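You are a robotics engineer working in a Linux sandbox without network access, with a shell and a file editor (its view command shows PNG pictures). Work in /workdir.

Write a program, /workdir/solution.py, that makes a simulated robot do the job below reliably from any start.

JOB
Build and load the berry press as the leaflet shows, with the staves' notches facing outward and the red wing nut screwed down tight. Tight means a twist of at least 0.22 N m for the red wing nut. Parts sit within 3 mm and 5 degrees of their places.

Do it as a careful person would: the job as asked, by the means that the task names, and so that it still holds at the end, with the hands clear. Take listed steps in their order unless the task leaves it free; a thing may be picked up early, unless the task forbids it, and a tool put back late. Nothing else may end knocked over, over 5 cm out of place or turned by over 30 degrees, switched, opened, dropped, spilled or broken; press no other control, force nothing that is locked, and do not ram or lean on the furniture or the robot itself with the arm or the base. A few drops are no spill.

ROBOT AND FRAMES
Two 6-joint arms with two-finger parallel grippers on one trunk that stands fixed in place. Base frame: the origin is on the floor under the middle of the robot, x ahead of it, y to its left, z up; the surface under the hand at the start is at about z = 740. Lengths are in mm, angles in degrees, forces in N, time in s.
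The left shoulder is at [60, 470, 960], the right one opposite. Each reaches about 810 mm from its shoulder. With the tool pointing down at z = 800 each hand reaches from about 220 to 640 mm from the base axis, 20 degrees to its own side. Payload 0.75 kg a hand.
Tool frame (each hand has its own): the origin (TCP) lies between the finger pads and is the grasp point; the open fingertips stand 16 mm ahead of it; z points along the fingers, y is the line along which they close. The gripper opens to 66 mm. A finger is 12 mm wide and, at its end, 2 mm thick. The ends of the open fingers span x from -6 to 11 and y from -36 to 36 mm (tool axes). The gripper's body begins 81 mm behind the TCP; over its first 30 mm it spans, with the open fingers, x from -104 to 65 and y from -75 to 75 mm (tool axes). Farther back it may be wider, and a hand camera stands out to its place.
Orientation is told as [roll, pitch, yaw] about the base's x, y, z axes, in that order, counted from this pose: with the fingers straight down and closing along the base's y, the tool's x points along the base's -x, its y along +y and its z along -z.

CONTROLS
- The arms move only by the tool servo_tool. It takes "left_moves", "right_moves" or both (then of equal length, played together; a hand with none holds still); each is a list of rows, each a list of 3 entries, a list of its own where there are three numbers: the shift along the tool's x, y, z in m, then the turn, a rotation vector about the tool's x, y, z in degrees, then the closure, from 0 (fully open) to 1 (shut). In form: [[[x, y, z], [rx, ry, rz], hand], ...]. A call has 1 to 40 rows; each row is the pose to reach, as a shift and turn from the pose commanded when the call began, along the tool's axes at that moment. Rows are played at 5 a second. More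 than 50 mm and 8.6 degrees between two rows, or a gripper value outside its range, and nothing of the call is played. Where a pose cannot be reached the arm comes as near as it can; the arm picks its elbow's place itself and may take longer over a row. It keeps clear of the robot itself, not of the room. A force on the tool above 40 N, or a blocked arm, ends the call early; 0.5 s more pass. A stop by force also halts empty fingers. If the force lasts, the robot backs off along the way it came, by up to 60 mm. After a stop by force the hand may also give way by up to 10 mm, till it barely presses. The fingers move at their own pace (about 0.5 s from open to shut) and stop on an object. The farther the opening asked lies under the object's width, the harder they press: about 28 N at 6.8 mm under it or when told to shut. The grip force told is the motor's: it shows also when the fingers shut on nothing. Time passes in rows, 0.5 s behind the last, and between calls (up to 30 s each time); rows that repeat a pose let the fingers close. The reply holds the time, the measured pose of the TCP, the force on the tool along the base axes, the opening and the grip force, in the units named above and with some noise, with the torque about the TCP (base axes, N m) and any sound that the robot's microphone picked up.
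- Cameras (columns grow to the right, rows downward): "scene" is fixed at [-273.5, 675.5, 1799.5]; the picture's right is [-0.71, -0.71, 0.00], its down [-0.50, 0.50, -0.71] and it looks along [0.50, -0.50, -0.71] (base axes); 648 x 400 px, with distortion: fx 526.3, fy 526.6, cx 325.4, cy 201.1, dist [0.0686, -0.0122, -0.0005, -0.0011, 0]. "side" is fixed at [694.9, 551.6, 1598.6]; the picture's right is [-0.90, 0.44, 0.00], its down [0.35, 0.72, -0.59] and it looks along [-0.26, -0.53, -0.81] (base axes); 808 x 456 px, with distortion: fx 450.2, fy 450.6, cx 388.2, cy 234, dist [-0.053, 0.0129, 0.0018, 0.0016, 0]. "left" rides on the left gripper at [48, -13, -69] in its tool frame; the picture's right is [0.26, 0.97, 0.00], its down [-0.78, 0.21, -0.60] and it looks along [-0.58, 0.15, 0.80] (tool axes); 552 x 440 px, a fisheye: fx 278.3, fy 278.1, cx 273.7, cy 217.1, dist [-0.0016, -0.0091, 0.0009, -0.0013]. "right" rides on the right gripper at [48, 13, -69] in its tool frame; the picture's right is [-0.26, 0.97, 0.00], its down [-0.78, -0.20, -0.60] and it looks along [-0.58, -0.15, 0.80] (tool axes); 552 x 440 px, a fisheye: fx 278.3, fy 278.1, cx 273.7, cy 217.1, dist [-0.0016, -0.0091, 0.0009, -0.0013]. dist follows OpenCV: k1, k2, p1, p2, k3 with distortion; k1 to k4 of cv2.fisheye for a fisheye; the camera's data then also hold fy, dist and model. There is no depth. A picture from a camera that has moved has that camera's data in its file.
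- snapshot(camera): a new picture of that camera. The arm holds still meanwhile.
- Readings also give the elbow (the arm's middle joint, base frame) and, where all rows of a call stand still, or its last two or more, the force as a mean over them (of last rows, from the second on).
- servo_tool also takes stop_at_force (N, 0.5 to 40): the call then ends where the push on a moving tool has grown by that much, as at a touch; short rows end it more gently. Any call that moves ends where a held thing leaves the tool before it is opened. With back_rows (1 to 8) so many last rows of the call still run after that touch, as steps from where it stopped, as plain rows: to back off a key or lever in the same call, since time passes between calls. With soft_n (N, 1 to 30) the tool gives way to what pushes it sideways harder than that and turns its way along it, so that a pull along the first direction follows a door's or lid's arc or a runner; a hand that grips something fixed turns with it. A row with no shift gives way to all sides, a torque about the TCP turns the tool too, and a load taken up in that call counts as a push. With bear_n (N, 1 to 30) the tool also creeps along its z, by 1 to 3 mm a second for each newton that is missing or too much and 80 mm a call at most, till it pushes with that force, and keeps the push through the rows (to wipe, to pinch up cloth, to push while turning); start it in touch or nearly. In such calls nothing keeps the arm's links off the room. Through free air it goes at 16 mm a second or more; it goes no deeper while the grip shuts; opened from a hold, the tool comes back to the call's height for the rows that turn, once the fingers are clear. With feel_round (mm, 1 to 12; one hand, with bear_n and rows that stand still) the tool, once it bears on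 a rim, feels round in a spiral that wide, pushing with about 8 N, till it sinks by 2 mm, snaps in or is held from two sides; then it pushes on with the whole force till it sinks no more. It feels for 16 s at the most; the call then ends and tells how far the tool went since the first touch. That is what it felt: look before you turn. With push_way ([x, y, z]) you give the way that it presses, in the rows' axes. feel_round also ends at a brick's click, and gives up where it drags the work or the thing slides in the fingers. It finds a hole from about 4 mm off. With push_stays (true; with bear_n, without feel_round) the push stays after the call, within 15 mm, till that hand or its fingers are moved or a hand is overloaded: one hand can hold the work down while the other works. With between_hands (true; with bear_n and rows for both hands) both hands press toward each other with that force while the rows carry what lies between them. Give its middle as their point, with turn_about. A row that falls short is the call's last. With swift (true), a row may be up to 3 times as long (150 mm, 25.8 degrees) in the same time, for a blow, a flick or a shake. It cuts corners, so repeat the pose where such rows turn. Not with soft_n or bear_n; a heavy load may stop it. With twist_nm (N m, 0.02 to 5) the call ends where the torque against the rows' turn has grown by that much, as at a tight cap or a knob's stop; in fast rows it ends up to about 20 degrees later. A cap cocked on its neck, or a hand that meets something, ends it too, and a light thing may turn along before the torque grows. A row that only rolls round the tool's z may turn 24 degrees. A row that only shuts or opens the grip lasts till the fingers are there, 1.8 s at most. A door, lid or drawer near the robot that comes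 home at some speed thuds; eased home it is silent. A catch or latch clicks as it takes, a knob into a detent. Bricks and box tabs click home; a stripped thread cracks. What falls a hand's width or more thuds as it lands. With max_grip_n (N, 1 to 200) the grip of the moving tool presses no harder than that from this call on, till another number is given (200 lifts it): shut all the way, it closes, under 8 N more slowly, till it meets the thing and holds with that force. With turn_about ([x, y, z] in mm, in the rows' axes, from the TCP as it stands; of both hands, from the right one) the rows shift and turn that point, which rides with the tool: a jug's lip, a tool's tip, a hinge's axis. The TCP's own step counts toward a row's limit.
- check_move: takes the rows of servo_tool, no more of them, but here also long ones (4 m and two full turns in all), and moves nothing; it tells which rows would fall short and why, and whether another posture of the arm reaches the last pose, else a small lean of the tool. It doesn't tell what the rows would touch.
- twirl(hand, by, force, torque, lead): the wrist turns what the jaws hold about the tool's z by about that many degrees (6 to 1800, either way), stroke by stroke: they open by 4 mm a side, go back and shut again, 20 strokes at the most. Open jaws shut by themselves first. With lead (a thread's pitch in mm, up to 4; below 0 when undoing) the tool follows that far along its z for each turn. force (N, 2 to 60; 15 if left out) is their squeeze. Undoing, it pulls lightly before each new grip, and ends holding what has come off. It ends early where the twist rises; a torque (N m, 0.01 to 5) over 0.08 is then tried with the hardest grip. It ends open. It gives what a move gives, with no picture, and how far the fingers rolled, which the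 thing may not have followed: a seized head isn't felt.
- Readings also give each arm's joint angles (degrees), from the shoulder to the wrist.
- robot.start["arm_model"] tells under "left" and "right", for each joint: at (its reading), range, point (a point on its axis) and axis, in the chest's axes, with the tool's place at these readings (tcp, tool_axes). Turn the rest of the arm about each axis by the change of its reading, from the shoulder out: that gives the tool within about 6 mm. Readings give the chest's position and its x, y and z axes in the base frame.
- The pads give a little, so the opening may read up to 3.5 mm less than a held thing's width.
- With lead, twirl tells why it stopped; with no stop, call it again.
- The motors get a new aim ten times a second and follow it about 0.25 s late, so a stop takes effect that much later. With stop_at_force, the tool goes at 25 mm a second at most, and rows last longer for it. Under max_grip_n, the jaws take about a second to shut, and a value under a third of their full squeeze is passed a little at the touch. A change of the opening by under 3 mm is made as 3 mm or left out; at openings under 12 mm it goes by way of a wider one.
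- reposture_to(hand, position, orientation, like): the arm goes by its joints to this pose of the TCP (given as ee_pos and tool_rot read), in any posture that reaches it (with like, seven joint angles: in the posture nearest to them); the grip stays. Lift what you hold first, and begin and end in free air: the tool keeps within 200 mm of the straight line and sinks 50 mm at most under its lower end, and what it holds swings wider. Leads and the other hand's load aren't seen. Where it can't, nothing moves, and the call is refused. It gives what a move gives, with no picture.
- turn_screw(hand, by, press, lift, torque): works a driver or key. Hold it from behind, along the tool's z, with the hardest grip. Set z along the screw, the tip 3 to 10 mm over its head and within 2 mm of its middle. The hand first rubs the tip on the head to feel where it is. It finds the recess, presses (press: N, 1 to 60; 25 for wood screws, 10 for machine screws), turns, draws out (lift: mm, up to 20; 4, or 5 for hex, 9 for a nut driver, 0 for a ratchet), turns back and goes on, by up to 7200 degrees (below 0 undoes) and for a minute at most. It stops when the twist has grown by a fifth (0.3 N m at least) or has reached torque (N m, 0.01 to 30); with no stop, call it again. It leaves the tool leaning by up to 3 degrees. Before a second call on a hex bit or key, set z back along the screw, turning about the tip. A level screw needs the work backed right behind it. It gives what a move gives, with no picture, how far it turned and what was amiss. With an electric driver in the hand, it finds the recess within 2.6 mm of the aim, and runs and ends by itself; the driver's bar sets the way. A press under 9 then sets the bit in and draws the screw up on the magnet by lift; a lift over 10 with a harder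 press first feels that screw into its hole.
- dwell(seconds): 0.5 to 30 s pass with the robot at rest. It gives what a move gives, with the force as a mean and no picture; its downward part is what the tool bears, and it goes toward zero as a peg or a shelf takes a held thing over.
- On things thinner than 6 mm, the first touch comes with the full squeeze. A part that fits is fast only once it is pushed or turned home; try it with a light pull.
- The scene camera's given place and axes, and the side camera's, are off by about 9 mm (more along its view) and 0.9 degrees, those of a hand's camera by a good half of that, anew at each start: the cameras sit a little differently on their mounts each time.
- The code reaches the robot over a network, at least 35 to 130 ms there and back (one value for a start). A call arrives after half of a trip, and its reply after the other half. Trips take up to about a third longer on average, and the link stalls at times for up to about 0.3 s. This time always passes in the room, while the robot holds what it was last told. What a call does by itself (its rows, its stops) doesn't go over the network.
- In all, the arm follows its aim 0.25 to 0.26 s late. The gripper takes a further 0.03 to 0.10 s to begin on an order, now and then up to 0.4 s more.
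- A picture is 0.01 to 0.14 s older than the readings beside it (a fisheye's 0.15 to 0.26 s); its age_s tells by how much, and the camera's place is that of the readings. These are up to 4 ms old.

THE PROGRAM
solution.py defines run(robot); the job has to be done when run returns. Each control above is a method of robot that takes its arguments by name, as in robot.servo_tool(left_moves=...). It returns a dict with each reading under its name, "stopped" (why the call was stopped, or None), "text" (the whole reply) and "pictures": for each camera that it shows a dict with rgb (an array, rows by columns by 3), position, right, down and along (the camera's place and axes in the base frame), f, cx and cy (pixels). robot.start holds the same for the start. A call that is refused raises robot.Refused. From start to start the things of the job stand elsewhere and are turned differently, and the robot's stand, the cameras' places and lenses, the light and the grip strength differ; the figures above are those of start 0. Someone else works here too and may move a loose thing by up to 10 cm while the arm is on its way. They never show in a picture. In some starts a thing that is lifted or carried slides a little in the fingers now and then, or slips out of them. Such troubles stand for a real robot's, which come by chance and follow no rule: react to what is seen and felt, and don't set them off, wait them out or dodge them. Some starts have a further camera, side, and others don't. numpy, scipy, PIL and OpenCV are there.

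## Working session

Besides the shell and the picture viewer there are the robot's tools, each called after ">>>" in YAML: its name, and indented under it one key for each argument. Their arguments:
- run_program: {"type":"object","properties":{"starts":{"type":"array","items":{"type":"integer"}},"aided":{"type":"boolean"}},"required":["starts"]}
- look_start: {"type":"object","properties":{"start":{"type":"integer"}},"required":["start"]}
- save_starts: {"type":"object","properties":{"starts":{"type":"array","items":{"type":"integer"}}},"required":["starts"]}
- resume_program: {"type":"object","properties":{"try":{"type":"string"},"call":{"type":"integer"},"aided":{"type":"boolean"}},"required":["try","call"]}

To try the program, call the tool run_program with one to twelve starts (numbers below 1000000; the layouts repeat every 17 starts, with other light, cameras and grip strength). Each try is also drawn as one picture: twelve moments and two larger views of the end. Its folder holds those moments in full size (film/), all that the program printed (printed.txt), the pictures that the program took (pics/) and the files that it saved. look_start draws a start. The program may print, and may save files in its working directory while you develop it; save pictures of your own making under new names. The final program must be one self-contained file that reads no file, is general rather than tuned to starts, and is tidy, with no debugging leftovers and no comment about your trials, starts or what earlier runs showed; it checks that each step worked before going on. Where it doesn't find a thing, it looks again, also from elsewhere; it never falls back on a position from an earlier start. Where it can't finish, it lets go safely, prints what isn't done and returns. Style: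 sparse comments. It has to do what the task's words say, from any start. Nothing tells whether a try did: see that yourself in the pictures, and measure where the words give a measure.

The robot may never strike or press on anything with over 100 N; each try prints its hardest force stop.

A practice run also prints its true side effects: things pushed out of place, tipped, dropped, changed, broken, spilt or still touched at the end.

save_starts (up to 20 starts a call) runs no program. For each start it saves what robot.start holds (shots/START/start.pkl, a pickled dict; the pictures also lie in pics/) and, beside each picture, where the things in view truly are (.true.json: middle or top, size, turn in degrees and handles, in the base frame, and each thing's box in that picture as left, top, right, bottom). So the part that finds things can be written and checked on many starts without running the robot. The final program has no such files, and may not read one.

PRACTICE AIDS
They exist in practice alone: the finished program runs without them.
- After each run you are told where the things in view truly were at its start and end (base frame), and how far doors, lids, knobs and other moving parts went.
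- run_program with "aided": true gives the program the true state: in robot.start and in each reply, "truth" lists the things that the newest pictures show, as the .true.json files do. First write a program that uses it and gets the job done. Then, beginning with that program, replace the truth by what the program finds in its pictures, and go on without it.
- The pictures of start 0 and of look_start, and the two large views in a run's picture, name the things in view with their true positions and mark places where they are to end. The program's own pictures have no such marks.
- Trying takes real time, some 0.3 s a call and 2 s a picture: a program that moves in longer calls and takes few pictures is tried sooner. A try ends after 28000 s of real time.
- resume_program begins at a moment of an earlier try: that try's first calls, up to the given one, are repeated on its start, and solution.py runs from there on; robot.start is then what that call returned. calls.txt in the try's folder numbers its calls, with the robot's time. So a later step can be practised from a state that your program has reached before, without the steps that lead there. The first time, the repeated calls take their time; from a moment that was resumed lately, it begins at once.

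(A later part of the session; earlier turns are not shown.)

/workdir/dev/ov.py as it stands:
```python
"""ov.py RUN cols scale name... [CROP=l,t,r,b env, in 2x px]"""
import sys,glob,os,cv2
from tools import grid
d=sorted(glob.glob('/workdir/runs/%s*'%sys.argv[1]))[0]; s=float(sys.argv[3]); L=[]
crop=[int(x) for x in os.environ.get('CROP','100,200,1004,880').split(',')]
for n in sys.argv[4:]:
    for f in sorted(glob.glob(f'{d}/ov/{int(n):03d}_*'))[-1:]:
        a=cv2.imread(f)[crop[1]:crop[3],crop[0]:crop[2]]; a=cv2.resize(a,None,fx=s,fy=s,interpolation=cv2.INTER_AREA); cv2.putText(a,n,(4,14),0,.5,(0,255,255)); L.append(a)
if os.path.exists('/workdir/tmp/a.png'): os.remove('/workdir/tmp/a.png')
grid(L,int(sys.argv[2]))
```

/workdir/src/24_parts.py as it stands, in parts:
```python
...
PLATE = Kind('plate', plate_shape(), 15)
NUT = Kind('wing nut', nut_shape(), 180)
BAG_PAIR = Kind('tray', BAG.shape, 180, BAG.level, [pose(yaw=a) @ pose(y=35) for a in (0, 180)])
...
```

>>> run_program:
  starts: [0,9,10,11,12,13,14,15,16]

```text
start 0: the program ran to its end; ended at 817 s after 511 calls; force stops 0; side effects: bp board1 is still touched; picture: runs/018_start0/film.png
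truly, at the start (base frame, mm): press base middle [372.0, 18.0, 848.0], turned -84.0 degrees; oak stave middle [458.0, 373.0, 795.0], turned -63.0 degrees; oak stave middle [479.0, 334.0, 795.0], turned -63.0 degrees; oak stave middle [499.0, 295.0, 795.0], turned -63.0 degrees; oak stave middle [519.0, 255.0, 795.0], turned -63.0 degrees; oak stave middle [539.0, 216.0, 795.0], turned -63.0 degrees; oak stave middle [512.0, 400.0, 795.0], turned -63.0 degrees; oak stave middle [532.0, 361.0, 795.0], turned -63.0 degrees; oak stave middle [552.0, 322.0, 795.0], turned -63.0 degrees; oak stave middle [572.0, 283.0, 795.0], turned -63.0 degrees; oak stave middle [592.0, 244.0, 795.0], turned -63.0 degrees; green hoop middle [291.0, 272.0, 748.0], turned -82.0 degrees; pulp bag middle [336.0, -188.0, 775.0], turned -89.0 degrees; half board middle [301.0, -461.0, 760.0], turned -73.0 degrees; press block middle [383.0, -319.0, 758.0], turned 79.0 degrees; pulp bag middle [266.0, -189.0, 775.0], turned 91.0 degrees
truly, at the end (base frame, mm): press base middle [320.0, 67.0, 848.0], turned -83.0 degrees; oak stave middle [266.0, 60.0, 837.0], turned -83.0 degrees; oak stave middle [282.0, 26.0, 838.0], turned -47.0 degrees; oak stave middle [316.0, 7.0, 838.0], turned -11.0 degrees; oak stave middle [382.0, 38.0, 838.0], turned 61.0 degrees; oak stave middle [354.0, 12.0, 838.0], turned 25.0 degrees; oak stave middle [390.0, 76.0, 837.0], turned 97.0 degrees; oak stave middle [375.0, 111.0, 837.0], turned 133.0 degrees; oak stave middle [341.0, 129.0, 838.0], turned 169.0 degrees; oak stave middle [273.0, 99.0, 837.0], turned -119.0 degrees; oak stave middle [302.0, 125.0, 838.0], turned -156.0 degrees; green hoop middle [327.0, 71.0, 875.0], turned -83.0 degrees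; pulp bag middle [297.0, 64.0, 821.0], turned -84.0 degrees; half board middle [301.0, -461.0, 760.0], turned -73.0 degrees; press block middle [383.0, -319.0, 758.0], turned 79.0 degrees; pulp bag middle [357.0, 71.0, 821.0], turned -81.0 degrees
Not finished: the half board would not go down

start 9: the program ran to its end; ended at 1050 s after 709 calls; force stops 0; side effects: bp base is still touched; bp board0 is still touched; picture: runs/018_start9/film.png
truly, at the start (base frame, mm): press base middle [463.0, 122.0, 848.0], turned 97.0 degrees; oak stave middle [568.0, 492.0, 795.0], turned -116.0 degrees; oak stave middle [549.0, 453.0, 795.0], turned -116.0 degrees; oak stave middle [529.0, 413.0, 795.0], turned -116.0 degrees; oak stave middle [510.0, 374.0, 795.0], turned -116.0 degrees; oak stave middle [490.0, 334.0, 795.0], turned -116.0 degrees; oak stave middle [622.0, 466.0, 795.0], turned -116.0 degrees; oak stave middle [603.0, 426.0, 795.0], turned -116.0 degrees; oak stave middle [583.0, 387.0, 795.0], turned -116.0 degrees; oak stave middle [564.0, 347.0, 795.0], turned -116.0 degrees; oak stave middle [544.0, 308.0, 795.0], turned -116.0 degrees; green hoop middle [353.0, 364.0, 748.0], turned -83.0 degrees; pulp bag middle [374.0, -89.0, 775.0], turned -86.0 degrees; half board middle [286.0, -304.0, 760.0], turned -91.0 degrees; press block middle [461.0, -55.0, 758.0], turned -143.0 degrees; pulp bag middle [304.0, -94.0, 775.0], turned 94.0 degrees
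truly, at the end (base frame, mm): press base middle [433.0, 147.0, 848.0], turned 96.0 degrees; oak stave middle [479.0, 115.0, 838.0], turned 59.0 degrees; oak stave middle [488.0, 152.0, 838.0], turned 94.0 degrees; oak stave middle [472.0, 189.0, 838.0], turned 132.0 degrees; oak stave middle [438.0, 208.0, 838.0], turned 169.0 degrees; oak stave middle [412.0, 85.0, 837.0], turned -12.0 degrees; oak stave middle [372.0, 177.0, 838.0], turned -120.0 degrees; oak stave middle [400.0, 203.0, 838.0], turned -155.0 degrees; oak stave middle [362.0, 139.0, 837.0], turned -84.0 degrees; oak stave middle [378.0, 104.0, 837.0], turned -48.0 degrees; oak stave middle [450.0, 89.0, 838.0], turned 24.0 degrees; green hoop middle [425.0, 148.0, 875.0], turned -47.0 degrees; pulp bag middle [449.0, 169.0, 825.0], turned -51.0 degrees; half board middle [450.0, 164.0, 912.0], turned -48.0 degrees; press block middle [461.0, -55.0, 758.0], turned -143.0 degrees; pulp bag middle [400.0, 126.0, 825.0], turned 127.0 degrees
Not finished: the half board would not go down

start 10: the program ran to its end; ended at 1273 s after 841 calls; force stops 0; side effects: bp board0 is still touched; picture: runs/018_start10/film.png
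truly, at the start (base frame, mm): press base middle [415.0, -19.0, 848.0], turned -96.0 degrees; oak stave middle [541.0, 371.0, 795.0], turned -110.0 degrees; oak stave middle [526.0, 329.0, 795.0], turned -110.0 degrees; oak stave middle [511.0, 288.0, 795.0], turned -110.0 degrees; oak stave middle [497.0, 247.0, 795.0], turned -110.0 degrees; oak stave middle [482.0, 205.0, 795.0], turned -110.0 degrees; oak stave middle [598.0, 351.0, 795.0], turned -110.0 degrees; oak stave middle [583.0, 309.0, 795.0], turned -110.0 degrees; oak stave middle [568.0, 268.0, 795.0], turned -110.0 degrees; oak stave middle [553.0, 226.0, 795.0], turned -110.0 degrees; oak stave middle [538.0, 185.0, 795.0], turned -110.0 degrees; green hoop middle [361.0, 201.0, 748.0], turned -89.0 degrees; pulp bag middle [404.0, -219.0, 775.0], turned -92.0 degrees; half board middle [505.0, -501.0, 760.0], turned 159.0 degrees; press block middle [628.0, -226.0, 758.0], turned -2.0 degrees; pulp bag middle [334.0, -216.0, 775.0], turned 88.0 degrees
truly, at the end (base frame, mm): press base middle [353.0, 75.0, 848.0], turned -94.0 degrees; oak stave middle [410.0, 34.0, 837.0], turned 48.0 degrees; oak stave middle [413.0, 107.0, 838.0], turned 121.0 degrees; oak stave middle [313.0, 115.0, 837.0], turned -130.0 degrees; oak stave middle [308.0, 41.0, 837.0], turned -58.0 degrees; oak stave middle [376.0, 13.0, 837.0], turned 14.0 degrees; oak stave middle [425.0, 70.0, 838.0], turned 86.0 degrees; oak stave middle [385.0, 132.0, 837.0], turned 158.0 degrees; oak stave middle [346.0, 135.0, 837.0], turned -166.0 degrees; oak stave middle [299.0, 79.0, 837.0], turned -94.0 degrees; oak stave middle [338.0, 16.0, 837.0], turned -22.0 degrees; green hoop middle [361.0, 76.0, 875.0], turned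 -166.0 degrees; pulp bag middle [345.0, 100.0, 827.0], turned 30.0 degrees; half board middle [367.0, 49.0, 914.0], turned -166.0 degrees; press block middle [628.0, -226.0, 758.0], turned -2.0 degrees; pulp bag middle [389.0, 55.0, 824.0], turned -124.0 degrees
Not finished: the half board would not go down

start 11: the program ran to its end; ended at 912 s after 608 calls; force stops 1, the hardest at 40 N; side effects: bp board0 is still touched; picture: runs/018_start11/film.png
truly, at the start (base frame, mm): press base middle [439.0, 118.0, 848.0], turned 96.0 degrees; oak stave middle [506.0, 475.0, 795.0], turned -77.0 degrees; oak stave middle [515.0, 432.0, 795.0], turned -77.0 degrees; oak stave middle [525.0, 389.0, 795.0], turned -77.0 degrees; oak stave middle [535.0, 346.0, 795.0], turned -77.0 degrees; oak stave middle [544.0, 303.0, 795.0], turned -77.0 degrees; oak stave middle [564.0, 488.0, 795.0], turned -77.0 degrees; oak stave middle [574.0, 445.0, 795.0], turned -77.0 degrees; oak stave middle [584.0, 402.0, 795.0], turned -77.0 degrees; oak stave middle [593.0, 359.0, 795.0], turned -77.0 degrees; oak stave middle [603.0, 316.0, 795.0], turned -77.0 degrees; green hoop middle [341.0, 383.0, 748.0], turned -88.0 degrees; pulp bag middle [430.0, -109.0, 775.0], turned -102.0 degrees; half board middle [320.0, -258.0, 760.0], turned -70.0 degrees; press block middle [649.0, 214.0, 758.0], turned -171.0 degrees; pulp bag middle [362.0, -95.0, 775.0], turned 78.0 degrees
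truly, at the end (base frame, mm): press base middle [426.0, 129.0, 848.0], turned 94.0 degrees; oak stave middle [466.0, 168.0, 837.0], turned 130.0 degrees; oak stave middle [369.0, 87.0, 838.0], turned -49.0 degrees; oak stave middle [403.0, 68.0, 838.0], turned -14.0 degrees; oak stave middle [442.0, 71.0, 838.0], turned 23.0 degrees; oak stave middle [471.0, 95.0, 838.0], turned 60.0 degrees; oak stave middle [480.0, 133.0, 837.0], turned 94.0 degrees; oak stave middle [433.0, 190.0, 838.0], turned 166.0 degrees; oak stave middle [394.0, 186.0, 837.0], turned -158.0 degrees; oak stave middle [354.0, 124.0, 838.0], turned -86.0 degrees; oak stave middle [364.0, 162.0, 837.0], turned -122.0 degrees; green hoop middle [417.0, 130.0, 875.0], turned 168.0 degrees; pulp bag middle [429.0, 158.0, 828.0], turned -23.0 degrees; half board middle [418.0, 103.0, 907.0], turned 174.0 degrees; press block middle [649.0, 214.0, 758.0], turned -171.0 degrees; pulp bag middle [395.0, 103.0, 826.0], turned 142.0 degrees
Not finished: the half board would not go down

start 12: the program ran to its end; ended at 742 s after 483 calls; force stops 0; side effects: none; picture: runs/018_start12/film.png
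truly, at the start (base frame, mm): press base middle [397.0, 32.0, 848.0], turned -86.0 degrees; oak stave middle [498.0, 373.0, 795.0], turned -81.0 degrees; oak stave middle [505.0, 330.0, 795.0], turned -81.0 degrees; oak stave middle [511.0, 286.0, 795.0], turned -81.0 degrees; oak stave middle [518.0, 242.0, 795.0], turned -81.0 degrees; oak stave middle [525.0, 199.0, 795.0], turned -81.0 degrees; oak stave middle [558.0, 382.0, 795.0], turned -81.0 degrees; oak stave middle [564.0, 338.0, 795.0], turned -81.0 degrees; oak stave middle [571.0, 295.0, 795.0], turned -81.0 degrees; oak stave middle [577.0, 251.0, 795.0], turned -81.0 degrees; oak stave middle [584.0, 208.0, 795.0], turned -81.0 degrees; green hoop middle [337.0, 300.0, 748.0], turned -106.0 degrees; pulp bag middle [355.0, -167.0, 775.0], turned -91.0 degrees; half board middle [242.0, -337.0, 760.0], turned -81.0 degrees; press block middle [229.0, -29.0, 758.0], turned 172.0 degrees; pulp bag middle [285.0, -166.0, 775.0], turned 89.0 degrees
truly, at the end (base frame, mm): press base middle [336.0, 86.0, 848.0], turned -84.0 degrees; oak stave middle [407.0, 94.0, 838.0], turned 96.0 degrees; oak stave middle [298.0, 45.0, 838.0], turned -47.0 degrees; oak stave middle [331.0, 26.0, 838.0], turned -11.0 degrees; oak stave middle [513.0, 244.0, 795.0], turned -79.0 degrees; oak stave middle [399.0, 56.0, 838.0], turned 61.0 degrees; oak stave middle [391.0, 130.0, 838.0], turned 132.0 degrees; oak stave middle [282.0, 80.0, 838.0], turned -83.0 degrees; oak stave middle [357.0, 149.0, 838.0], turned 169.0 degrees; oak stave middle [289.0, 119.0, 838.0], turned -118.0 degrees; oak stave middle [370.0, 30.0, 838.0], turned 25.0 degrees; green hoop middle [337.0, 300.0, 748.0], turned -106.0 degrees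; pulp bag middle [314.0, 96.0, 824.0], turned 78.0 degrees; half board middle [242.0, -337.0, 760.0], turned -81.0 degrees; press block middle [229.0, -29.0, 758.0], turned 172.0 degrees; pulp bag middle [376.0, 92.0, 821.0], turned -80.0 degrees
Not finished: no way was found to move the stave

start 13: the program ran to its end; ended at 194 s after 122 calls; force stops 0; side effects: none; picture: runs/018_start13/film.png
truly, at the start (base frame, mm): press base middle [554.0, 104.0, 848.0], turned -7.0 degrees; oak stave middle [488.0, 451.0, 795.0], turned -81.0 degrees; oak stave middle [495.0, 408.0, 795.0], turned -81.0 degrees; oak stave middle [502.0, 364.0, 795.0], turned -81.0 degrees; oak stave middle [509.0, 321.0, 795.0], turned -81.0 degrees; oak stave middle [516.0, 277.0, 795.0], turned -81.0 degrees; oak stave middle [547.0, 461.0, 795.0], turned -81.0 degrees; oak stave middle [554.0, 417.0, 795.0], turned -81.0 degrees; oak stave middle [561.0, 374.0, 795.0], turned -81.0 degrees; oak stave middle [568.0, 330.0, 795.0], turned -81.0 degrees; oak stave middle [575.0, 287.0, 795.0], turned -81.0 degrees; green hoop middle [345.0, 379.0, 748.0], turned -100.0 degrees; pulp bag middle [419.0, -144.0, 775.0], turned -109.0 degrees; half board middle [413.0, -291.0, 760.0], turned -10.0 degrees; press block middle [362.0, 94.0, 758.0], turned -40.0 degrees; pulp bag middle [353.0, -121.0, 775.0], turned 71.0 degrees
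truly, at the end (base frame, mm): press base middle [554.0, 104.0, 848.0], turned -7.0 degrees; oak stave middle [488.0, 451.0, 795.0], turned -81.0 degrees; oak stave middle [495.0, 408.0, 795.0], turned -81.0 degrees; oak stave middle [502.0, 364.0, 795.0], turned -81.0 degrees; oak stave middle [509.0, 321.0, 795.0], turned -81.0 degrees; oak stave middle [516.0, 277.0, 795.0], turned -81.0 degrees; oak stave middle [547.0, 461.0, 795.0], turned -81.0 degrees; oak stave middle [554.0, 417.0, 795.0], turned -81.0 degrees; oak stave middle [561.0, 374.0, 795.0], turned -81.0 degrees; oak stave middle [568.0, 330.0, 795.0], turned -81.0 degrees; oak stave middle [575.0, 287.0, 795.0], turned -81.0 degrees; green hoop middle [345.0, 379.0, 748.0], turned -100.0 degrees; pulp bag middle [557.0, 144.0, 821.0], turned -4.0 degrees; half board middle [413.0, -291.0, 760.0], turned -10.0 degrees; press block middle [362.0, 94.0, 758.0], turned -40.0 degrees; pulp bag middle [550.0, 84.0, 821.0], turned 175.0 degrees
Not finished: no way was found to move the stave

start 14: the program ran to its end; ended at 757 s after 390 calls; force stops 0; side effects: none; picture: runs/018_start14/film.png
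truly, at the start (base frame, mm): press base middle [401.0, 84.0, 848.0], turned -88.0 degrees; oak stave middle [481.0, 442.0, 795.0], turned -82.0 degrees; oak stave middle [488.0, 399.0, 795.0], turned -82.0 degrees; oak stave middle [494.0, 355.0, 795.0], turned -82.0 degrees; oak stave middle [500.0, 311.0, 795.0], turned -82.0 degrees; oak stave middle [506.0, 268.0, 795.0], turned -82.0 degrees; oak stave middle [541.0, 450.0, 795.0], turned -82.0 degrees; oak stave middle [547.0, 407.0, 795.0], turned -82.0 degrees; oak stave middle [553.0, 363.0, 795.0], turned -82.0 degrees; oak stave middle [559.0, 320.0, 795.0], turned -82.0 degrees; oak stave middle [565.0, 276.0, 795.0], turned -82.0 degrees; green hoop middle [324.0, 322.0, 748.0], turned -78.0 degrees; pulp bag middle [363.0, -147.0, 775.0], turned -87.0 degrees; half board middle [402.0, -283.0, 760.0], turned -159.0 degrees; press block middle [569.0, -48.0, 758.0], turned -19.0 degrees; pulp bag middle [293.0, -151.0, 775.0], turned 93.0 degrees
truly, at the end (base frame, mm): press base middle [380.0, 104.0, 848.0], turned -89.0 degrees; oak stave middle [481.0, 442.0, 795.0], turned -82.0 degrees; oak stave middle [488.0, 399.0, 795.0], turned -82.0 degrees; oak stave middle [494.0, 355.0, 795.0], turned -82.0 degrees; oak stave middle [500.0, 311.0, 795.0], turned -82.0 degrees; oak stave middle [506.0, 268.0, 795.0], turned -82.0 degrees; oak stave middle [541.0, 450.0, 795.0], turned -82.0 degrees; oak stave middle [547.0, 407.0, 795.0], turned -82.0 degrees; oak stave middle [553.0, 363.0, 795.0], turned -82.0 degrees; oak stave middle [559.0, 320.0, 795.0], turned -82.0 degrees; oak stave middle [565.0, 276.0, 795.0], turned -82.0 degrees; green hoop middle [324.0, 322.0, 748.0], turned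 -78.0 degrees; pulp bag middle [363.0, -147.0, 775.0], turned -87.0 degrees; half board middle [402.0, -283.0, 760.0], turned -159.0 degrees; press block middle [569.0, -48.0, 758.0], turned -19.0 degrees; pulp bag middle [249.0, 8.0, 771.0], turned -11.0 degrees
Not finished: the pulp bag would not go into its place

start 15: the program ran to its end; ended at 517 s after 422 calls; force stops 0; side effects: bp bag0 is still touched; picture: runs/018_start15/film.png
truly, at the start (base frame, mm): press base middle [403.0, 82.0, 848.0], turned -97.0 degrees; oak stave middle [558.0, 468.0, 795.0], turned -100.0 degrees; oak stave middle [551.0, 424.0, 795.0], turned -100.0 degrees; oak stave middle [543.0, 381.0, 795.0], turned -100.0 degrees; oak stave middle [536.0, 338.0, 795.0], turned -100.0 degrees; oak stave middle [529.0, 294.0, 795.0], turned -100.0 degrees; oak stave middle [617.0, 458.0, 795.0], turned -100.0 degrees; oak stave middle [610.0, 414.0, 795.0], turned -100.0 degrees; oak stave middle [603.0, 371.0, 795.0], turned -100.0 degrees; oak stave middle [595.0, 328.0, 795.0], turned -100.0 degrees; oak stave middle [588.0, 284.0, 795.0], turned -100.0 degrees; green hoop middle [348.0, 427.0, 748.0], turned -87.0 degrees; pulp bag middle [399.0, -123.0, 775.0], turned -93.0 degrees; half board middle [286.0, -281.0, 760.0], turned -82.0 degrees; press block middle [652.0, -106.0, 758.0], turned -173.0 degrees; pulp bag middle [329.0, -120.0, 775.0], turned 87.0 degrees
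truly, at the end (base frame, mm): press base middle [384.0, 103.0, 848.0], turned -96.0 degrees; oak stave middle [558.0, 468.0, 795.0], turned -100.0 degrees; oak stave middle [551.0, 424.0, 795.0], turned -100.0 degrees; oak stave middle [543.0, 381.0, 795.0], turned -100.0 degrees; oak stave middle [536.0, 338.0, 795.0], turned -100.0 degrees; oak stave middle [529.0, 294.0, 795.0], turned -100.0 degrees; oak stave middle [617.0, 458.0, 795.0], turned -100.0 degrees; oak stave middle [610.0, 414.0, 795.0], turned -100.0 degrees; oak stave middle [603.0, 371.0, 795.0], turned -100.0 degrees; oak stave middle [595.0, 328.0, 795.0], turned -100.0 degrees; oak stave middle [588.0, 284.0, 795.0], turned -100.0 degrees; green hoop middle [348.0, 427.0, 748.0], turned -87.0 degrees; pulp bag middle [380.0, 131.0, 848.0], turned 13.0 degrees; half board middle [286.0, -281.0, 760.0], turned -82.0 degrees; press block middle [652.0, -106.0, 758.0], turned -173.0 degrees; pulp bag middle [406.0, 73.0, 827.0], turned -164.0 degrees
Not finished: the pulp bag would not go down

start 16: the program ran to its end; ended at 829 s after 562 calls; force stops 0; side effects: bp base is still touched; bp board1 is still touched; picture: runs/018_start16/film.png
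truly, at the start (base frame, mm): press base middle [341.0, -31.0, 848.0], turned -89.0 degrees; oak stave middle [484.0, 341.0, 795.0], turned -122.0 degrees; oak stave middle [461.0, 304.0, 795.0], turned -122.0 degrees; oak stave middle [437.0, 266.0, 795.0], turned -122.0 degrees; oak stave middle [414.0, 229.0, 795.0], turned -122.0 degrees; oak stave middle [391.0, 191.0, 795.0], turned -122.0 degrees; oak stave middle [535.0, 310.0, 795.0], turned -122.0 degrees; oak stave middle [512.0, 272.0, 795.0], turned -122.0 degrees; oak stave middle [489.0, 235.0, 795.0], turned -122.0 degrees; oak stave middle [466.0, 197.0, 795.0], turned -122.0 degrees; oak stave middle [442.0, 160.0, 795.0], turned -122.0 degrees; green hoop middle [247.0, 248.0, 748.0], turned -104.0 degrees; pulp bag middle [299.0, -260.0, 775.0], turned -93.0 degrees; half board middle [238.0, -477.0, 760.0], turned -73.0 degrees; press block middle [443.0, -427.0, 758.0], turned 111.0 degrees; pulp bag middle [229.0, -256.0, 775.0], turned 87.0 degrees
truly, at the end (base frame, mm): press base middle [290.0, 39.0, 848.0], turned -89.0 degrees; oak stave middle [350.0, 4.0, 837.0], turned 55.0 degrees; oak stave middle [349.0, 78.0, 837.0], turned 128.0 degrees; oak stave middle [278.0, 99.0, 837.0], turned -160.0 degrees; oak stave middle [248.0, 1.0, 838.0], turned -53.0 degrees; oak stave middle [319.0, -20.0, 837.0], turned 20.0 degrees; oak stave middle [361.0, 41.0, 837.0], turned 91.0 degrees; oak stave middle [317.0, 99.0, 837.0], turned 163.0 degrees; oak stave middle [248.0, 76.0, 837.0], turned -125.0 degrees; oak stave middle [235.0, 38.0, 838.0], turned -89.0 degrees; oak stave middle [281.0, -21.0, 838.0], turned -16.0 degrees; green hoop middle [297.0, 40.0, 875.0], turned -53.0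 degrees; pulp bag middle [327.0, 56.0, 824.0], turned -65.0 degrees; half board middle [238.0, -477.0, 760.0], turned -73.0 degrees; press block middle [443.0, -427.0, 758.0], turned 111.0 degrees; pulp bag middle [270.0, 25.0, 824.0], turned 112.0 degrees
Not finished: the half board would not go down
```

```bash
cd /workdir; for s in 9 10 11 12 13 14 15 16; do echo "== $s"; W=110 ./lg 018_start$s 'base |LOST|RECOVER|STOPPED|SOUND|REFUSED|NO FREE|again' | sed -E "s/\{'left.*//" | head -9; done
```

```text
== 9
[30 33] base [462.4 120.6 740 0 0 97.1] 
[64 92] base [464.2 120.6 740 0 0 97.1] 
[64 92] base at [464.2 120.6 740 0 0 97.1] awkward 105.34 shift left [-30.3 26.2 0]
[80 151] base at [435.2 145.4 740 0 0 -48.1] awkward 7.00 shift None None
[80 151] MARK draw_base real 245
== 10
[30 36] base [428 -18.6 740 0 0 -95.8] 
[30 36] base at [428 -18.6 740 0 0 -95.8] awkward 105.82 shift left [-61.8 102.9 0]
[44 79] base at [428 -18.6 740 0 0 -95.8] awkward 105.82 shift left [-61.8 102.9 0]
[64 118] base at [366 78.1 740 0 0 -167.6] awkward 3.61 shift None None
[64 118] MARK draw_base real 185
== 11
[30 33] base [432.8 117.3 740 0 0 96.4] 
[64 93] base [434.6 117 740 0 0 96.8] 
[64 93] base at [434.6 117 740 0 0 96.8] awkward 105.15 shift left [-14.6 13.7 0]
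[75 143] STOPPED stopped in row 2 (left hand): the force on the tool passed its limit at 40 N (the readings ar
[80 148] base at [421.7 127.2 740 0 0 -13.4] awkward 7.00 shift None None
[80 148] MARK draw_base real 236
== 12
[30 34] base [415.9 31.1 740 0 0 -86.4] 
[30 34] base at [415.9 31.1 740 0 0 -86.4] awkward 105.65 shift left [-62.2 50.3 0]
[49 87] base at [355 85 740 0 0 96.7] awkward 3.66 shift None None
[49 87] MARK draw_base real 144
[329 490] STOPPED stopped in row 3 (left hand): the held thing left the tool; the commanded pose is now the me
[329 490] RECOVER stave held dropped [530.2 239.4 942.4] 0.00
[333 497] LOST stave [523.8 244.1 748]
[460 704] NO FREE ROUTE
== 13
[30 34] base [556.8 117.6 740 0 0 -6.2] 
[30 34] base at [556.8 117.6 740 0 0 -6.2] awkward 106.09 shift None None
[30 34] MARK draw_base real 109
== 14
[30 32] base [408.7 82.2 740 0 0 -88.3] 
[64 90] base [412.2 83.1 740 0 0 -87.8] 
[64 90] base at [412.2 83.1 740 0 0 -87.8] awkward 105.23 shift left [-20.2 22.2 0]
[79 147] base at [391.3 102.2 740 0 0 -52.7] awkward 5.70 shift None None
[79 147] MARK draw_base real 227
== 15
[30 33] base [416.1 87.5 740 0 0 -95.9] 
[30 33] base at [416.1 87.5 740 0 0 -95.9] awkward 105.23 shift left [-20.4 22 0]
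[45 83] base at [396.2 108.6 740 0 0 -166.7] awkward 6.20 shift None None
[45 83] MARK draw_base real 146
== 16
[30 34] base [348 -34 740 0 0 -89.7] 
[30 34] base at [348 -34 740 0 0 -89.7] awkward 105.23 shift left [-52.6 73 0]
[50 87] base at [298 37.6 740 0 0 -53.1] awkward 0.00 shift None None
[50 87] MARK draw_base real 138
```

```bash
cd /workdir && W=120 ./lg 018_start0 | awk '/MARK stave9/{f=1} f' | grep -v 'arrived\|settled' | head -50
```

```text
[424 674] MARK stave9 real 861
[424 674] plan hoop 0 cost 2.0 83 [42]
[424 674] move left 25 lean 0 [296.9 272.5 740] [333.4 68.1 867.6] True
[427 684] sight hoop score 0.73 merit 0.28 [-0.2 1.4 0 0 0 -0.3] [0.6 0.2 3.5 0.6 0.4 0]
[431 690] gripped 24.80 24.50 27.70 [0.6 1.8 -1.5 0.3 0.2 -0.3]
[434 696] grip 0.62 [-0.8 0 0 -0.2 -1.2 0.1]
[434 696] aim press 0.55 [1.3 0.3 1 0 0.1 -0.4] [0.4 0.4 0.4 0.2 0.2 0.2]
[438 700] grip 0.62 [-0.1 0 0.2 -0.8 -0.1 -0.2]
[438 700] aim press 0.55 [0.2 0.1 -0.2 0 -0.1 -0.2] [0.4 0.4 0.4 0.2 0.2 0.2]
[438 700] gate [-0.3 -0.7 1.5 -0.9 0.3 0]
[439 703] sunk to 8 [-0.1 0.1 -8.1 -0.8 0.3 0] [1.4 -1.3 0.7]
[440 704] sunk to 5 [-0.2 0 -5.6 -0.8 0.3 0] [0.7 -1 0.9]
[445 710] PLACED hoop score 0.58 merit 0.16 [-1.7 1 -2.7 -0.9 -0.7 -0.3]
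[445 710] MARK hoop0 real 913
[445 710] plan half board 0 cost 6.9 27 [88, 74]
[445 710] move right 33 lean 35 [458 -537.5 740] [360.4 71.2 852] True
[448 718] sight half board score 0.16 merit 0.02 [-2 7.2 0 0 0 -5.3] [1.6 -2.9 -0.2 0 0.1 0]
[448 718] LOST half board [458 -537.5 740]
[450 722] found half board [403.8 -536.1 740 0 0 5.1] 0.20
[450 722] plan half board 0 cost 6.9 27 [74, 80]
[450 722] move right 33 lean 35 [403.8 -536.1 740] [360.4 71.2 852] True
[452 727] sight half board score 0.56 merit 0.24 [-3.7 1.9 0 0 0 6.4] [1.7 -0.7 1.8 0.3 0.4 -0.1]
[455 732] gripped 14.40 15.50 27.80 [0.6 -0.3 0.3 -0.2 -0.2 0.2]
[458 741] grip 0.41 [-0.3 -0.1 0.3 -0.3 0.1 0.1]
[458 741] aim press 0.43 [-0.1 -0.8 -0.1 -0.4 0.5 0.2] [0.4 0.2 0.3 0.1 0.2 0.3]
[461 746] grip 0.40 [-0.2 0.1 0.1 -0.1 1.2 0]
[461 746] aim press 0.41 [1.1 0.1 -0.4 0 0.3 -0.3] [0.5 0.2 0.3 0.2 0.3 0.3]
[461 746] gate [-0.8 0.3 -0.1 0 -1.7 0.2]
[462 749] sunk to 23 [-1.8 -2.2 -31.7 -0.7 -0.9 0] [0.8 4 7.2]
[465 753] grip 0.41 [-0.1 0 0.3 -0.1 -0.4 0.1]
[465 753] aim press 0.42 [-0.1 -0.4 1 0 0.4 -0.1] [0.5 0.2 0.3 0.1 0.2 0.3]
[470 760] grip 0.42 [0.1 0.1 -0.3 0.1 -0.2 0]
[470 760] aim press 0.40 [0.1 -0.2 -0.2 -0.2 0.1 -0.3] [0.5 0.2 0.3 0.1 0.3 0.3]
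[470 760] gate [-0.1 0.7 -0.7 0.3 0.2 0.4]
[471 762] sunk to 23 [-2.2 -1.8 -33.4 -0.4 1.3 0] [1.5 9 9.5]
[474 767] grip 0.41 [-0.1 -0.1 0.1 0 1.4 0]
[474 767] aim press 0.42 [0.2 -0.2 1.2 0 0.4 -0.4] [0.5 0.2 0.4 0.1 0.2 0.3]
[479 774] grip 0.43 [-0.1 0.1 -0.1 -0.2 1.2 0.2]
[479 774] aim press 0.38 [-0.3 -0.4 -0.2 -0.1 0 -0.1] [0.5 0.2 0.3 0.2 0.3 0.3]
[479 774] gate [1.6 0 1.6 0 -1.5 0.2]
[486 781] grip 0.43 [0 0 0 0.1 0.3 -0.1]
[486 781] aim press 0.43 [-0.3 0 -0.1 0.1 0 0] [0.5 0.2 0.2 0.2 0.3 0.3]
[486 781] gate [0.4 1.4 -1.5 0.5 0.2 0.4]
[489 783] grip 0.44 [0 0 0 0 -0.1 0]
[489 783] aim press 0.39 [-0.3 0.4 0.4 -0.1 0 0] [0.5 0.2 0.2 0.2 0.3 0.3]
[489 783] gate [0.2 -0.4 -1.9 0.3 0.4 -0.1]
[490 786] sunk to 23 [-1.5 -0.8 -30.8 -0.5 1 0.4] [1.3 3.2 7.1]
[493 791] grip 0.41 [-0.4 -0.1 -0.2 -0.3 3.3 0.9]
[493 791] aim press 0.50 [0.3 -0.6 0.7 0.1 0.3 0] [0.4 0.2 0.3 0.1 0.2 0.3]
[496 795] grip 0.44 [0.1 0 -0.2 -0.1 0 -0.1]
```

```bash
cd /workdir/dev && CROP=150,130,950,880 python3 ov.py 018_start0 2 0.62 445 448 452 461
```

```text
(no output)
```

View /workdir/tmp/a.png

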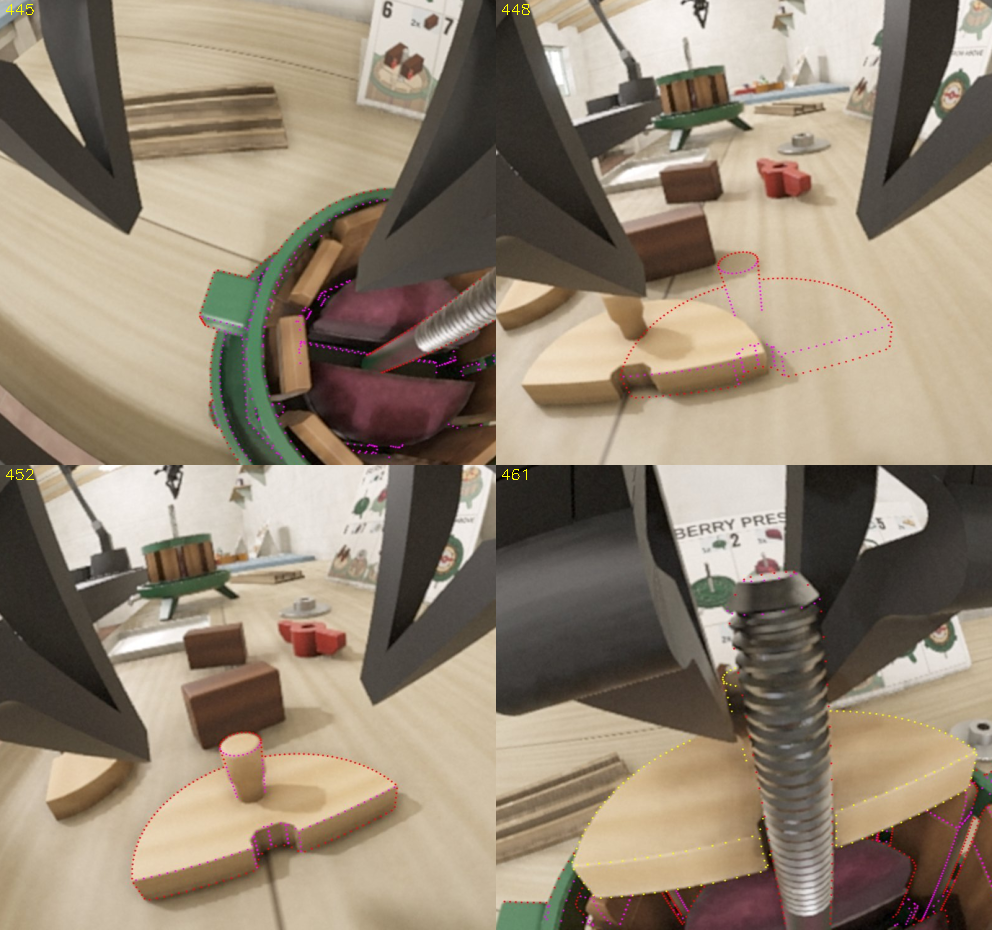

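```bash
cd /workdir && for s in 0 9 10 11 12 13 14 15 16; do echo "== $s"; W=110 ./lg 018_start$s 'found|group|LOST' | sed -E 's/ 74[0-9] 0 0//; s/found //; s/\[[0-9]+ [0-9]+\] //' | tr '\n' ';' | sed -E 's/\.[0-9]([] ])/\1/g; s/half board/B/g; s/wing nut/N/g; s/block/K/g; s/plate/P/g; s/group //g' | cut -c1-700; echo; done
```

```text
== 0
hoop [296 272 98] 0.68;rack [532 309 116] 0.52;tray [306 -187 90] 0.45;N [479 -335 114] 0.77;P [516 -166 6] 0.63;K [388 -319 78] 0.78;K [399 -453 106] 0.76;B [458 -537 13] 0.44;B [304 -460 -72] 0.32;LOST pulp bag [333 -170 744];pulp bag [441 -149 124] 0.42;LOST B [458 -537 740];B [403 -536 5] 0.20;

== 9
hoop [362 364 97] 0.70;rack [565 399 63] 0.42;tray [349 -102 95] 0.67;N [556 -341 148] 0.66;P [603 -206 0] 0.64;K [560 -87 141] 0.77;K [472 -53 36] 0.77;B [393 -326 -102] 0.28;B [290 -305 -93] 0.25;hoop [363 364 97] 0.70;rack [565 399 63] 0.51;tray [352 -104 95] 0.71;N [555 -340 148] 0.81;P [605 -205 -6] 0.66;K [563 -87 141] 0.79;K [473 -53 36] 0.77;B [295 -306 -90] 0.40;B [393 -326 -103] 0.27;

== 10
hoop [363 201 91] 0.67;rack [544 280 -109] 0.45;tray [371 -211 87] 0.52;N [345 -505 74] 0.73;P [509 -230 -6] 0.64;K [604 -40 84] 0.65;K [632 -223 -4] 0.62;B [505 -501 158] 0.48;B [501 -366 -66] 0.43;

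== 11
hoop [342 382 92] 0.70;rack [554 397 102] 0.46;tray [405 -118 79] 0.65;N [564 -258 93] 0.77;P [598 -88 6] 0.61;K [654 214 9] 0.68;K [637 64 94] 0.65;B [318 -259 -69] 0.38;hoop [343 382 92] 0.70;rack [555 397 103] 0.48;tray [409 -113 78] 0.72;N [566 -263 94] 0.77;P [595 -87 0] 0.61;K [655 216 10] 0.76;K [632 64 87] 0.72;B [326 -261 -69] 0.39;

== 12
hoop [347 299 74] 0.69;rack [552 288 98] 0.35;tray [330 -165 88] 0.56;N [655 -378 153] 0.70;P [578 -258 0] 0.64;K [590 -91 101] 0.77;K [239 -29 -7] 0.67;B [421 -369 -69] 0.37;B [251 -338 -81] 0.35;LOST stave [523 244 748];stave [413 17 -113] 0.33;

== 13
hoop [344 382 80] 0.68;rack [527 375 99] 0.56;tray [395 -145 71] 0.66;N [589 -274 -1] 0.80;P [704 -266 -0] 0.64;K [645 -115 33] 0.80;K [365 94 141] 0.76;B [557 -352 -172] 0.43;B [418 -292 -9] 0.42;

== 14
hoop [325 319 101] 0.69;rack [524 356 -82] 0.40;tray [326 -163 93] 0.62;N [565 -413 16] 0.72;P [520 -173 -9] 0.63;K [571 -270 39] 0.70;K [571 -51 156] 0.69;B [394 -285 -160] 0.37;hoop [327 320 101] 0.69;rack [526 359 -82] 0.41;tray [333 -160 94] 0.68;N [567 -413 15] 0.72;P [523 -172 5] 0.62;K [574 -54 162] 0.72;K [573 -270 39] 0.69;B [398 -283 -160] 0.45;

== 15
hoop [346 432 94] 0.73;rack [571 385 81] 0.59;tray [370 -117 88] 0.59;N [550 -313 34] 0.72;P [510 -179 0] 0.64;K [665 -99 12] 0.77;K [618 125 -22] 0.71;B [294 -276 -81] 0.54;B [408 -308 101] 0.46;

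== 16
hoop [247 244 75] 0.63;rack [462 246 58] 0.41;tray [261 -259 86] 0.63;N [571 -440 163] 0.66;P [397 -329 -5] 0.58;K [578 26 83] 0.72;K [442 -430 108] 0.69;B [494 -184 173] 0.54;B [234 -478 -73] 0.47;
```

```bash
cd /workdir && for s in 0 9 10 11 12 13 14 15 16; do echo "== $s"; ./lg 018_start$s 'PLACED' | awk '{k=($4=="stave")?"s":$4; if(k=="s"){n++; if($6<m||!m)m=$6; gsub(/[][]/,""); d=sqrt($9*$9+$10*$10); if(d>D)D=d; z=($11<0?-$11:$11); if(z>Z)Z=z} else print} END{print n" staves minscore",m,"xy",D,"z",Z}' | cut -c1-90 | head -7; echo "regrips $(./lg 018_start$s 'again' | wc -l) hangs $(./lg 018_start$s 'sunk to 7.5' | wc -l)"; done
```

```text
== 0
[89 145] PLACED pulp bag score 0.70 merit 0.54 [0.9 4.1 -3.8 -0.1 0.9 6.6]
[131 195] PLACED pulp bag score 0.75 merit 0.58 [-0.6 -1.6 -3.9 0.1 -2 0.6]
[168 254] PLACED pulp bag score 0.56 merit 0.30 [1.4 1 -2.8 -2.4 1.4 -3.5]
[192 294] PLACED pulp bag score 0.78 merit 0.69 [-0.2 -1.1 -5.3 2.1 1.5 0.1]
[445 710] PLACED hoop score 0.58 merit 0.16 [-1.7 1 -2.7 -0.9 -0.7 -0.3]
10 staves minscore 0.64 xy 1.11803 z 1
regrips 0 hangs 14
== 9
[104 192] PLACED pulp bag score 0.51 merit 0.27 [5.5 1.1 1.9 -0.3 3.6 0.1]
[139 231] PLACED pulp bag score 0.57 merit 0.32 [5.2 1.1 0.2 0 4.3 0.8]
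[164 261] PLACED pulp bag score 0.61 merit 0.38 [5.2 -0.1 -2.5 1.3 3.7 1.6]
[191 291] PLACED pulp bag score 0.59 merit 0.42 [4.4 0.2 -1.6 -1.6 3.6 1.2]
[236 366] PLACED pulp bag score 0.78 merit 0.58 [-6.1 -0.3 -1.7 1.7 -2.8 -1.6]
[264 402] PLACED pulp bag score 0.75 merit 0.49 [-3.6 -1.4 0.6 1.1 -1.7 1.1]
[288 433] PLACED pulp bag score 0.67 merit 0.52 [-2.6 -2.2 -0.5 1.7 -1.6 1.7]
regrips 0 hangs 21
== 10
[90 164] PLACED pulp bag score 0.77 merit 0.56 [8.2 -1.6 2.5 0 4 0.4]
[134 230] PLACED pulp bag score 0.52 merit 0.20 [1.7 -1.7 0.6 1.7 0.6 1.3]
[164 276] PLACED pulp bag score 0.46 merit 0.19 [4.3 -1.8 0.2 3.6 1.7 0.7]
[226 357] PLACED pulp bag score 0.71 merit 0.48 [4.8 -0.3 0.6 0.8 2.9 -2.7]
[263 413] PLACED pulp bag score 0.61 merit 0.45 [-4.5 0 2.2 -0.1 -1.4 0]
[329 505] PLACED pulp bag score 0.69 merit 0.33 [4.9 -2.2 0.1 2.2 2 -2.9]
[368 555] PLACED pulp bag score 0.60 merit 0.32 [-4.8 -2.1 -0.1 2.4 -2 -2.5]
regrips 0 hangs 19
== 11
[132 209] PLACED pulp bag score 0.56 merit 0.34 [-0.4 -1.1 0.5 5.1 -3.8 -2.3]
[184 289] PLACED pulp bag score 0.51 merit 0.25 [4.9 0.7 4.4 -1.7 0.8 -2.4]
[211 322] PLACED pulp bag score 0.50 merit 0.19 [3.2 -1 1.9 -2.7 -0.3 -1.6]
[240 356] PLACED pulp bag score 0.47 merit 0.17 [2.2 -1.9 2.1 -1.8 -0.5 1.4]
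[271 390] PLACED pulp bag score 0.53 merit 0.22 [3.6 1.6 3.3 -2.3 1.1 -4.8]
[494 755] PLACED hoop score 0.53 merit 0.26 [-3 -0.4 -2.1 0 -0.3 2]
10 staves minscore 0.66 xy 1.23693 z 1.4
regrips 0 hangs 15
== 12
[77 135] PLACED pulp bag score 0.72 merit 0.50 [-1 -2.2 -4.5 -0.9 0.2 -0.3]
[103 169] PLACED pulp bag score 0.79 merit 0.55 [-0.5 0.6 -4.2 3.1 1.5 -1.4]
[154 235] PLACED pulp bag score 0.51 merit 0.16 [1.7 -1.5 -4.4 -1.8 1.6 2.4]
[220 317] PLACED pulp bag score 0.34 merit 0.14 [-3 0.1 0.7 1.3 -1.3 -0.1]
10 staves minscore 0.58 xy 2.33452 z 1.4
regrips 0 hangs 14
== 13
[77 119] PLACED pulp bag score 0.76 merit 0.39 [-0.1 0.8 -3.9 0.1 0.8 1.9]
[122 194] PLACED pulp bag score 0.86 merit 0.74 [-1.7 1.2 -3.6 -0.5 -0.9 2.7]
 staves minscore  xy  z 
regrips 0 hangs 2
== 14
 staves minscore  xy  z 
regrips 0 hangs 0
== 15
[83 134] PLACED pulp bag score 0.40 merit 0.16 [4 -1.4 2.2 3.6 1.9 -0.2]
[138 203] PLACED pulp bag score 0.73 merit 0.48 [7 -0.2 0.4 0.3 3.1 1.4]
[186 258] PLACED pulp bag score 0.71 merit 0.47 [6.6 -0.8 0.7 1.8 3.1 -0.2]
[251 329] PLACED pulp bag score 0.69 merit 0.44 [7.6 -0.9 0.7 0.6 3 1.8]
 staves minscore  xy  z 
regrips 0 hangs 9
== 16
[73 124] PLACED pulp bag score 0.54 merit 0.28 [-5 -1.3 0.2 1.2 -2.8 0.6]
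[139 202] PLACED pulp bag score 0.15 merit -0.00 [-0.4 -0.5 -0.3 -0.5 0.3 -0.2]
[175 257] PLACED pulp bag score 0.16 merit -0.00 [0.4 0 0.2 -0.1 0.3 0.1]
[442 664] PLACED hoop score 0.57 merit 0.20 [-0.8 1 -3 0.1 -1.1 -0.4]
11 staves minscore 0.66 xy 1.11803 z 4.5
regrips 0 hangs 14
```

```bash
cd /workdir && W=125 ./lg 018_start0 | awk '/MARK draw_base/{f=1} /MARK pulp bag1/{f=0} f' | grep -v 'arrived\|settled\|plan\|aim' | cut -d' ' -f1,3- | head -60
```

```text
[47 MARK draw_base real 136
[47 move right 55 lean 12 [271.4 -187.1 744] [362.7 71.5 790] True
[50 sight pulp bag score 0.83 merit 0.78 [-3 1 0 0 0 0.4] [0.5 2.1 9.1 -0.3 1.2 0]
[54 gripped 34.60 33.62 16.50 [0.2 -0.5 -1.2 -0.1 -0.1 0.1]
[58 grip 0.65 [-1.5 0.1 -3.2 0.7 -0.6 -0.5]
[64 grip 0.71 [0.1 0 -0.3 0.3 -0.9 -0.2]
[64 gate [0.9 0 1.2 1 0 -0.3]
[65 sunk to 7.50 [1.1 -0.2 -10.3 0.7 0 -0.3] [1 3.6 2.6]
[70 grip 0.74 [0 -0.2 -1.5 -0.4 -1.6 0.4]
[70 gate [-0.5 1.5 -1.4 1.7 0.1 0.5]
[75 grip 0.72 [0.2 0.1 -0.3 0.2 -0.5 -0.2]
[75 gate [0.2 1.2 5.2 0.6 -0.1 -0.2]
[82 grip 0.75 [0.1 0.1 -0.1 0.2 -0.3 -0.4]
[82 gate [-0.4 -0.8 2.1 -0.2 0.2 -0.4]
[83 sunk to -2.00 [-0.7 -0.2 -1.6 -0.2 0.3 -0.9] [-3.9 -5.6 4.5]
[84 sunk to -2.00 [-0.7 0.1 0.1 -0.2 0.3 -1.3] [-3.3 -6.7 7.4]
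[89 PLACED pulp bag score 0.70 merit 0.54 [0.9 4.1 -3.8 -0.1 0.9 6.6]
[89 move right 57 lean 24 [363.1 75.4 786.2] [362.7 71.5 790] True
[91 sight pulp bag score 0.75 merit 0.61 [-1.3 -0.4 -1.1 -1.2 1.9 -0.3] [-0.1 0.5 0 -0.1 -0.2 -0.1]
[97 gripped 34.60 33.62 15.60 [0.3 0.6 -1.3 -0.3 0 0.2]
[100 grip 0.68 [-0.2 -0.2 0.3 -0.3 1.7 -0.7]
[106 grip 0.65 [0.5 -0.5 -1.1 -0.4 -1.3 0.5]
[106 gate [1.5 2.4 3.6 2.1 -0.2 0.6]
[113 grip 0.66 [-0.5 -0.1 0.2 -0.3 1 0.4]
[113 gate [1.6 0 -2.4 -0.9 -0.5 0.4]
[118 grip 0.68 [-0.1 -0.1 0.2 -0.1 0.5 0.2]
[118 gate [-0.1 -0.1 0.5 -0.1 0.3 0.2]
[119 sunk to 7.50 [0.5 -0.3 -8.8 -0.2 0.3 0.2] [0.9 1.2 2.6]
[125 grip 0.71 [-0.6 -0.1 -0.1 -0.2 0.8 0.3]
[125 gate [0.8 -0.6 -1.4 -1 -0.6 0.3]
[126 sunk to -2.00 [2.1 -0.7 2.3 -1.3 -0.7 0.2] [0.8 2.5 2.6]
[131 PLACED pulp bag score 0.75 merit 0.58 [-0.6 -1.6 -3.9 0.1 -2 0.6]
[131 MARK pulp bag0 real 273
[131 move right 86 lean 35 [341.4 -187.1 744] [304.1 64.8 790] True
[134 sight pulp bag score 0.78 merit 0.64 [3.3 0.2 0 0 0 1] [-0.1 1.5 7.1 -0.4 -0.1 0]
[137 gripped 35.60 33.62 16.00 [1.1 -1.2 -0.1 0.1 -0.2 0]
[139 STOPPED stopped in row 5 (right hand): the held thing left the tool; the commanded pose is now the measured one
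[139 RECOVER pulp bag held dropped [333.8 -144.3 888.3] 0.00
[143 LOST pulp bag [333.2 -170.2 744]
[145 found pulp bag [441.4 -149.7 744 0 0 124.2] 0.42
[145 move right 86 lean 35 [441.4 -149.7 744] [304.1 64.8 790] True
[147 sight pulp bag score 0.64 merit 0.40 [5.4 0.9 0 0 0 -10.2] [1.7 -1.8 8.1 0.5 -0.4 0.1]
[147 move right 86 lean 35 [437.7 -145.8 744] [304.1 64.8 790] True
[149 sight pulp bag score 0.65 merit 0.46 [2.2 0.9 0 0 0 -0.7] [0.8 -0.7 8.3 0.4 0.1 0]
[153 gripped 34.60 33.62 16.90 [1.4 0.8 -0.6 0.3 -0.4 0]
[156 grip 0.72 [2.2 -0.6 -1.2 -0.1 -5 0.8]
[159 grip 0.72 [0.2 -0.1 -0.3 0.3 -0.8 0.2]
[159 gate [0.8 0.5 -0.9 0.9 -0.4 -0.3]
[160 sunk to 7.50 [0.2 -0.2 -8.2 0.7 -0.5 -0.2] [1 1.9 2.8]
[162 grip 0.74 [0 -0.1 -0.1 0.3 -0.1 0.3]
[162 gate [0.1 -0.6 0.5 0.2 -0.6 0]
[163 sunk to -2.00 [0 0 1.1 0.1 -0.6 0.1] [-0.2 -1.4 4.8]
[168 PLACED pulp bag score 0.56 merit 0.30 [1.4 1 -2.8 -2.4 1.4 -3.5]
[168 move left 82 lean 10 [304.6 64.4 787.2] [304.1 64.8 790] True
[171 sight pulp bag score 0.73 merit 0.49 [2.7 0.2 -0.5 -0.2 1.3 -1.3] [0.1 -1.1 -1.9 0.3 0.2 0]
[176 gripped 33.50 33.62 16.60 [-0.1 -0.1 -0.8 -0.3 -0.1 -0.4]
[179 grip 0.77 [-0.2 -0.5 2.5 -0.3 4.4 -0.7]
[183 grip 0.72 [-0.2 0.1 0.5 0.3 1.3 -0.4]
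[183 gate [0 -0.7 0 -1.3 -0.4 -0.4]
[184 sunk to 7.50 [1.8 -1 -8.2 -1.2 -0.3 -0.4] [-3.2 6.1 0.5]
```

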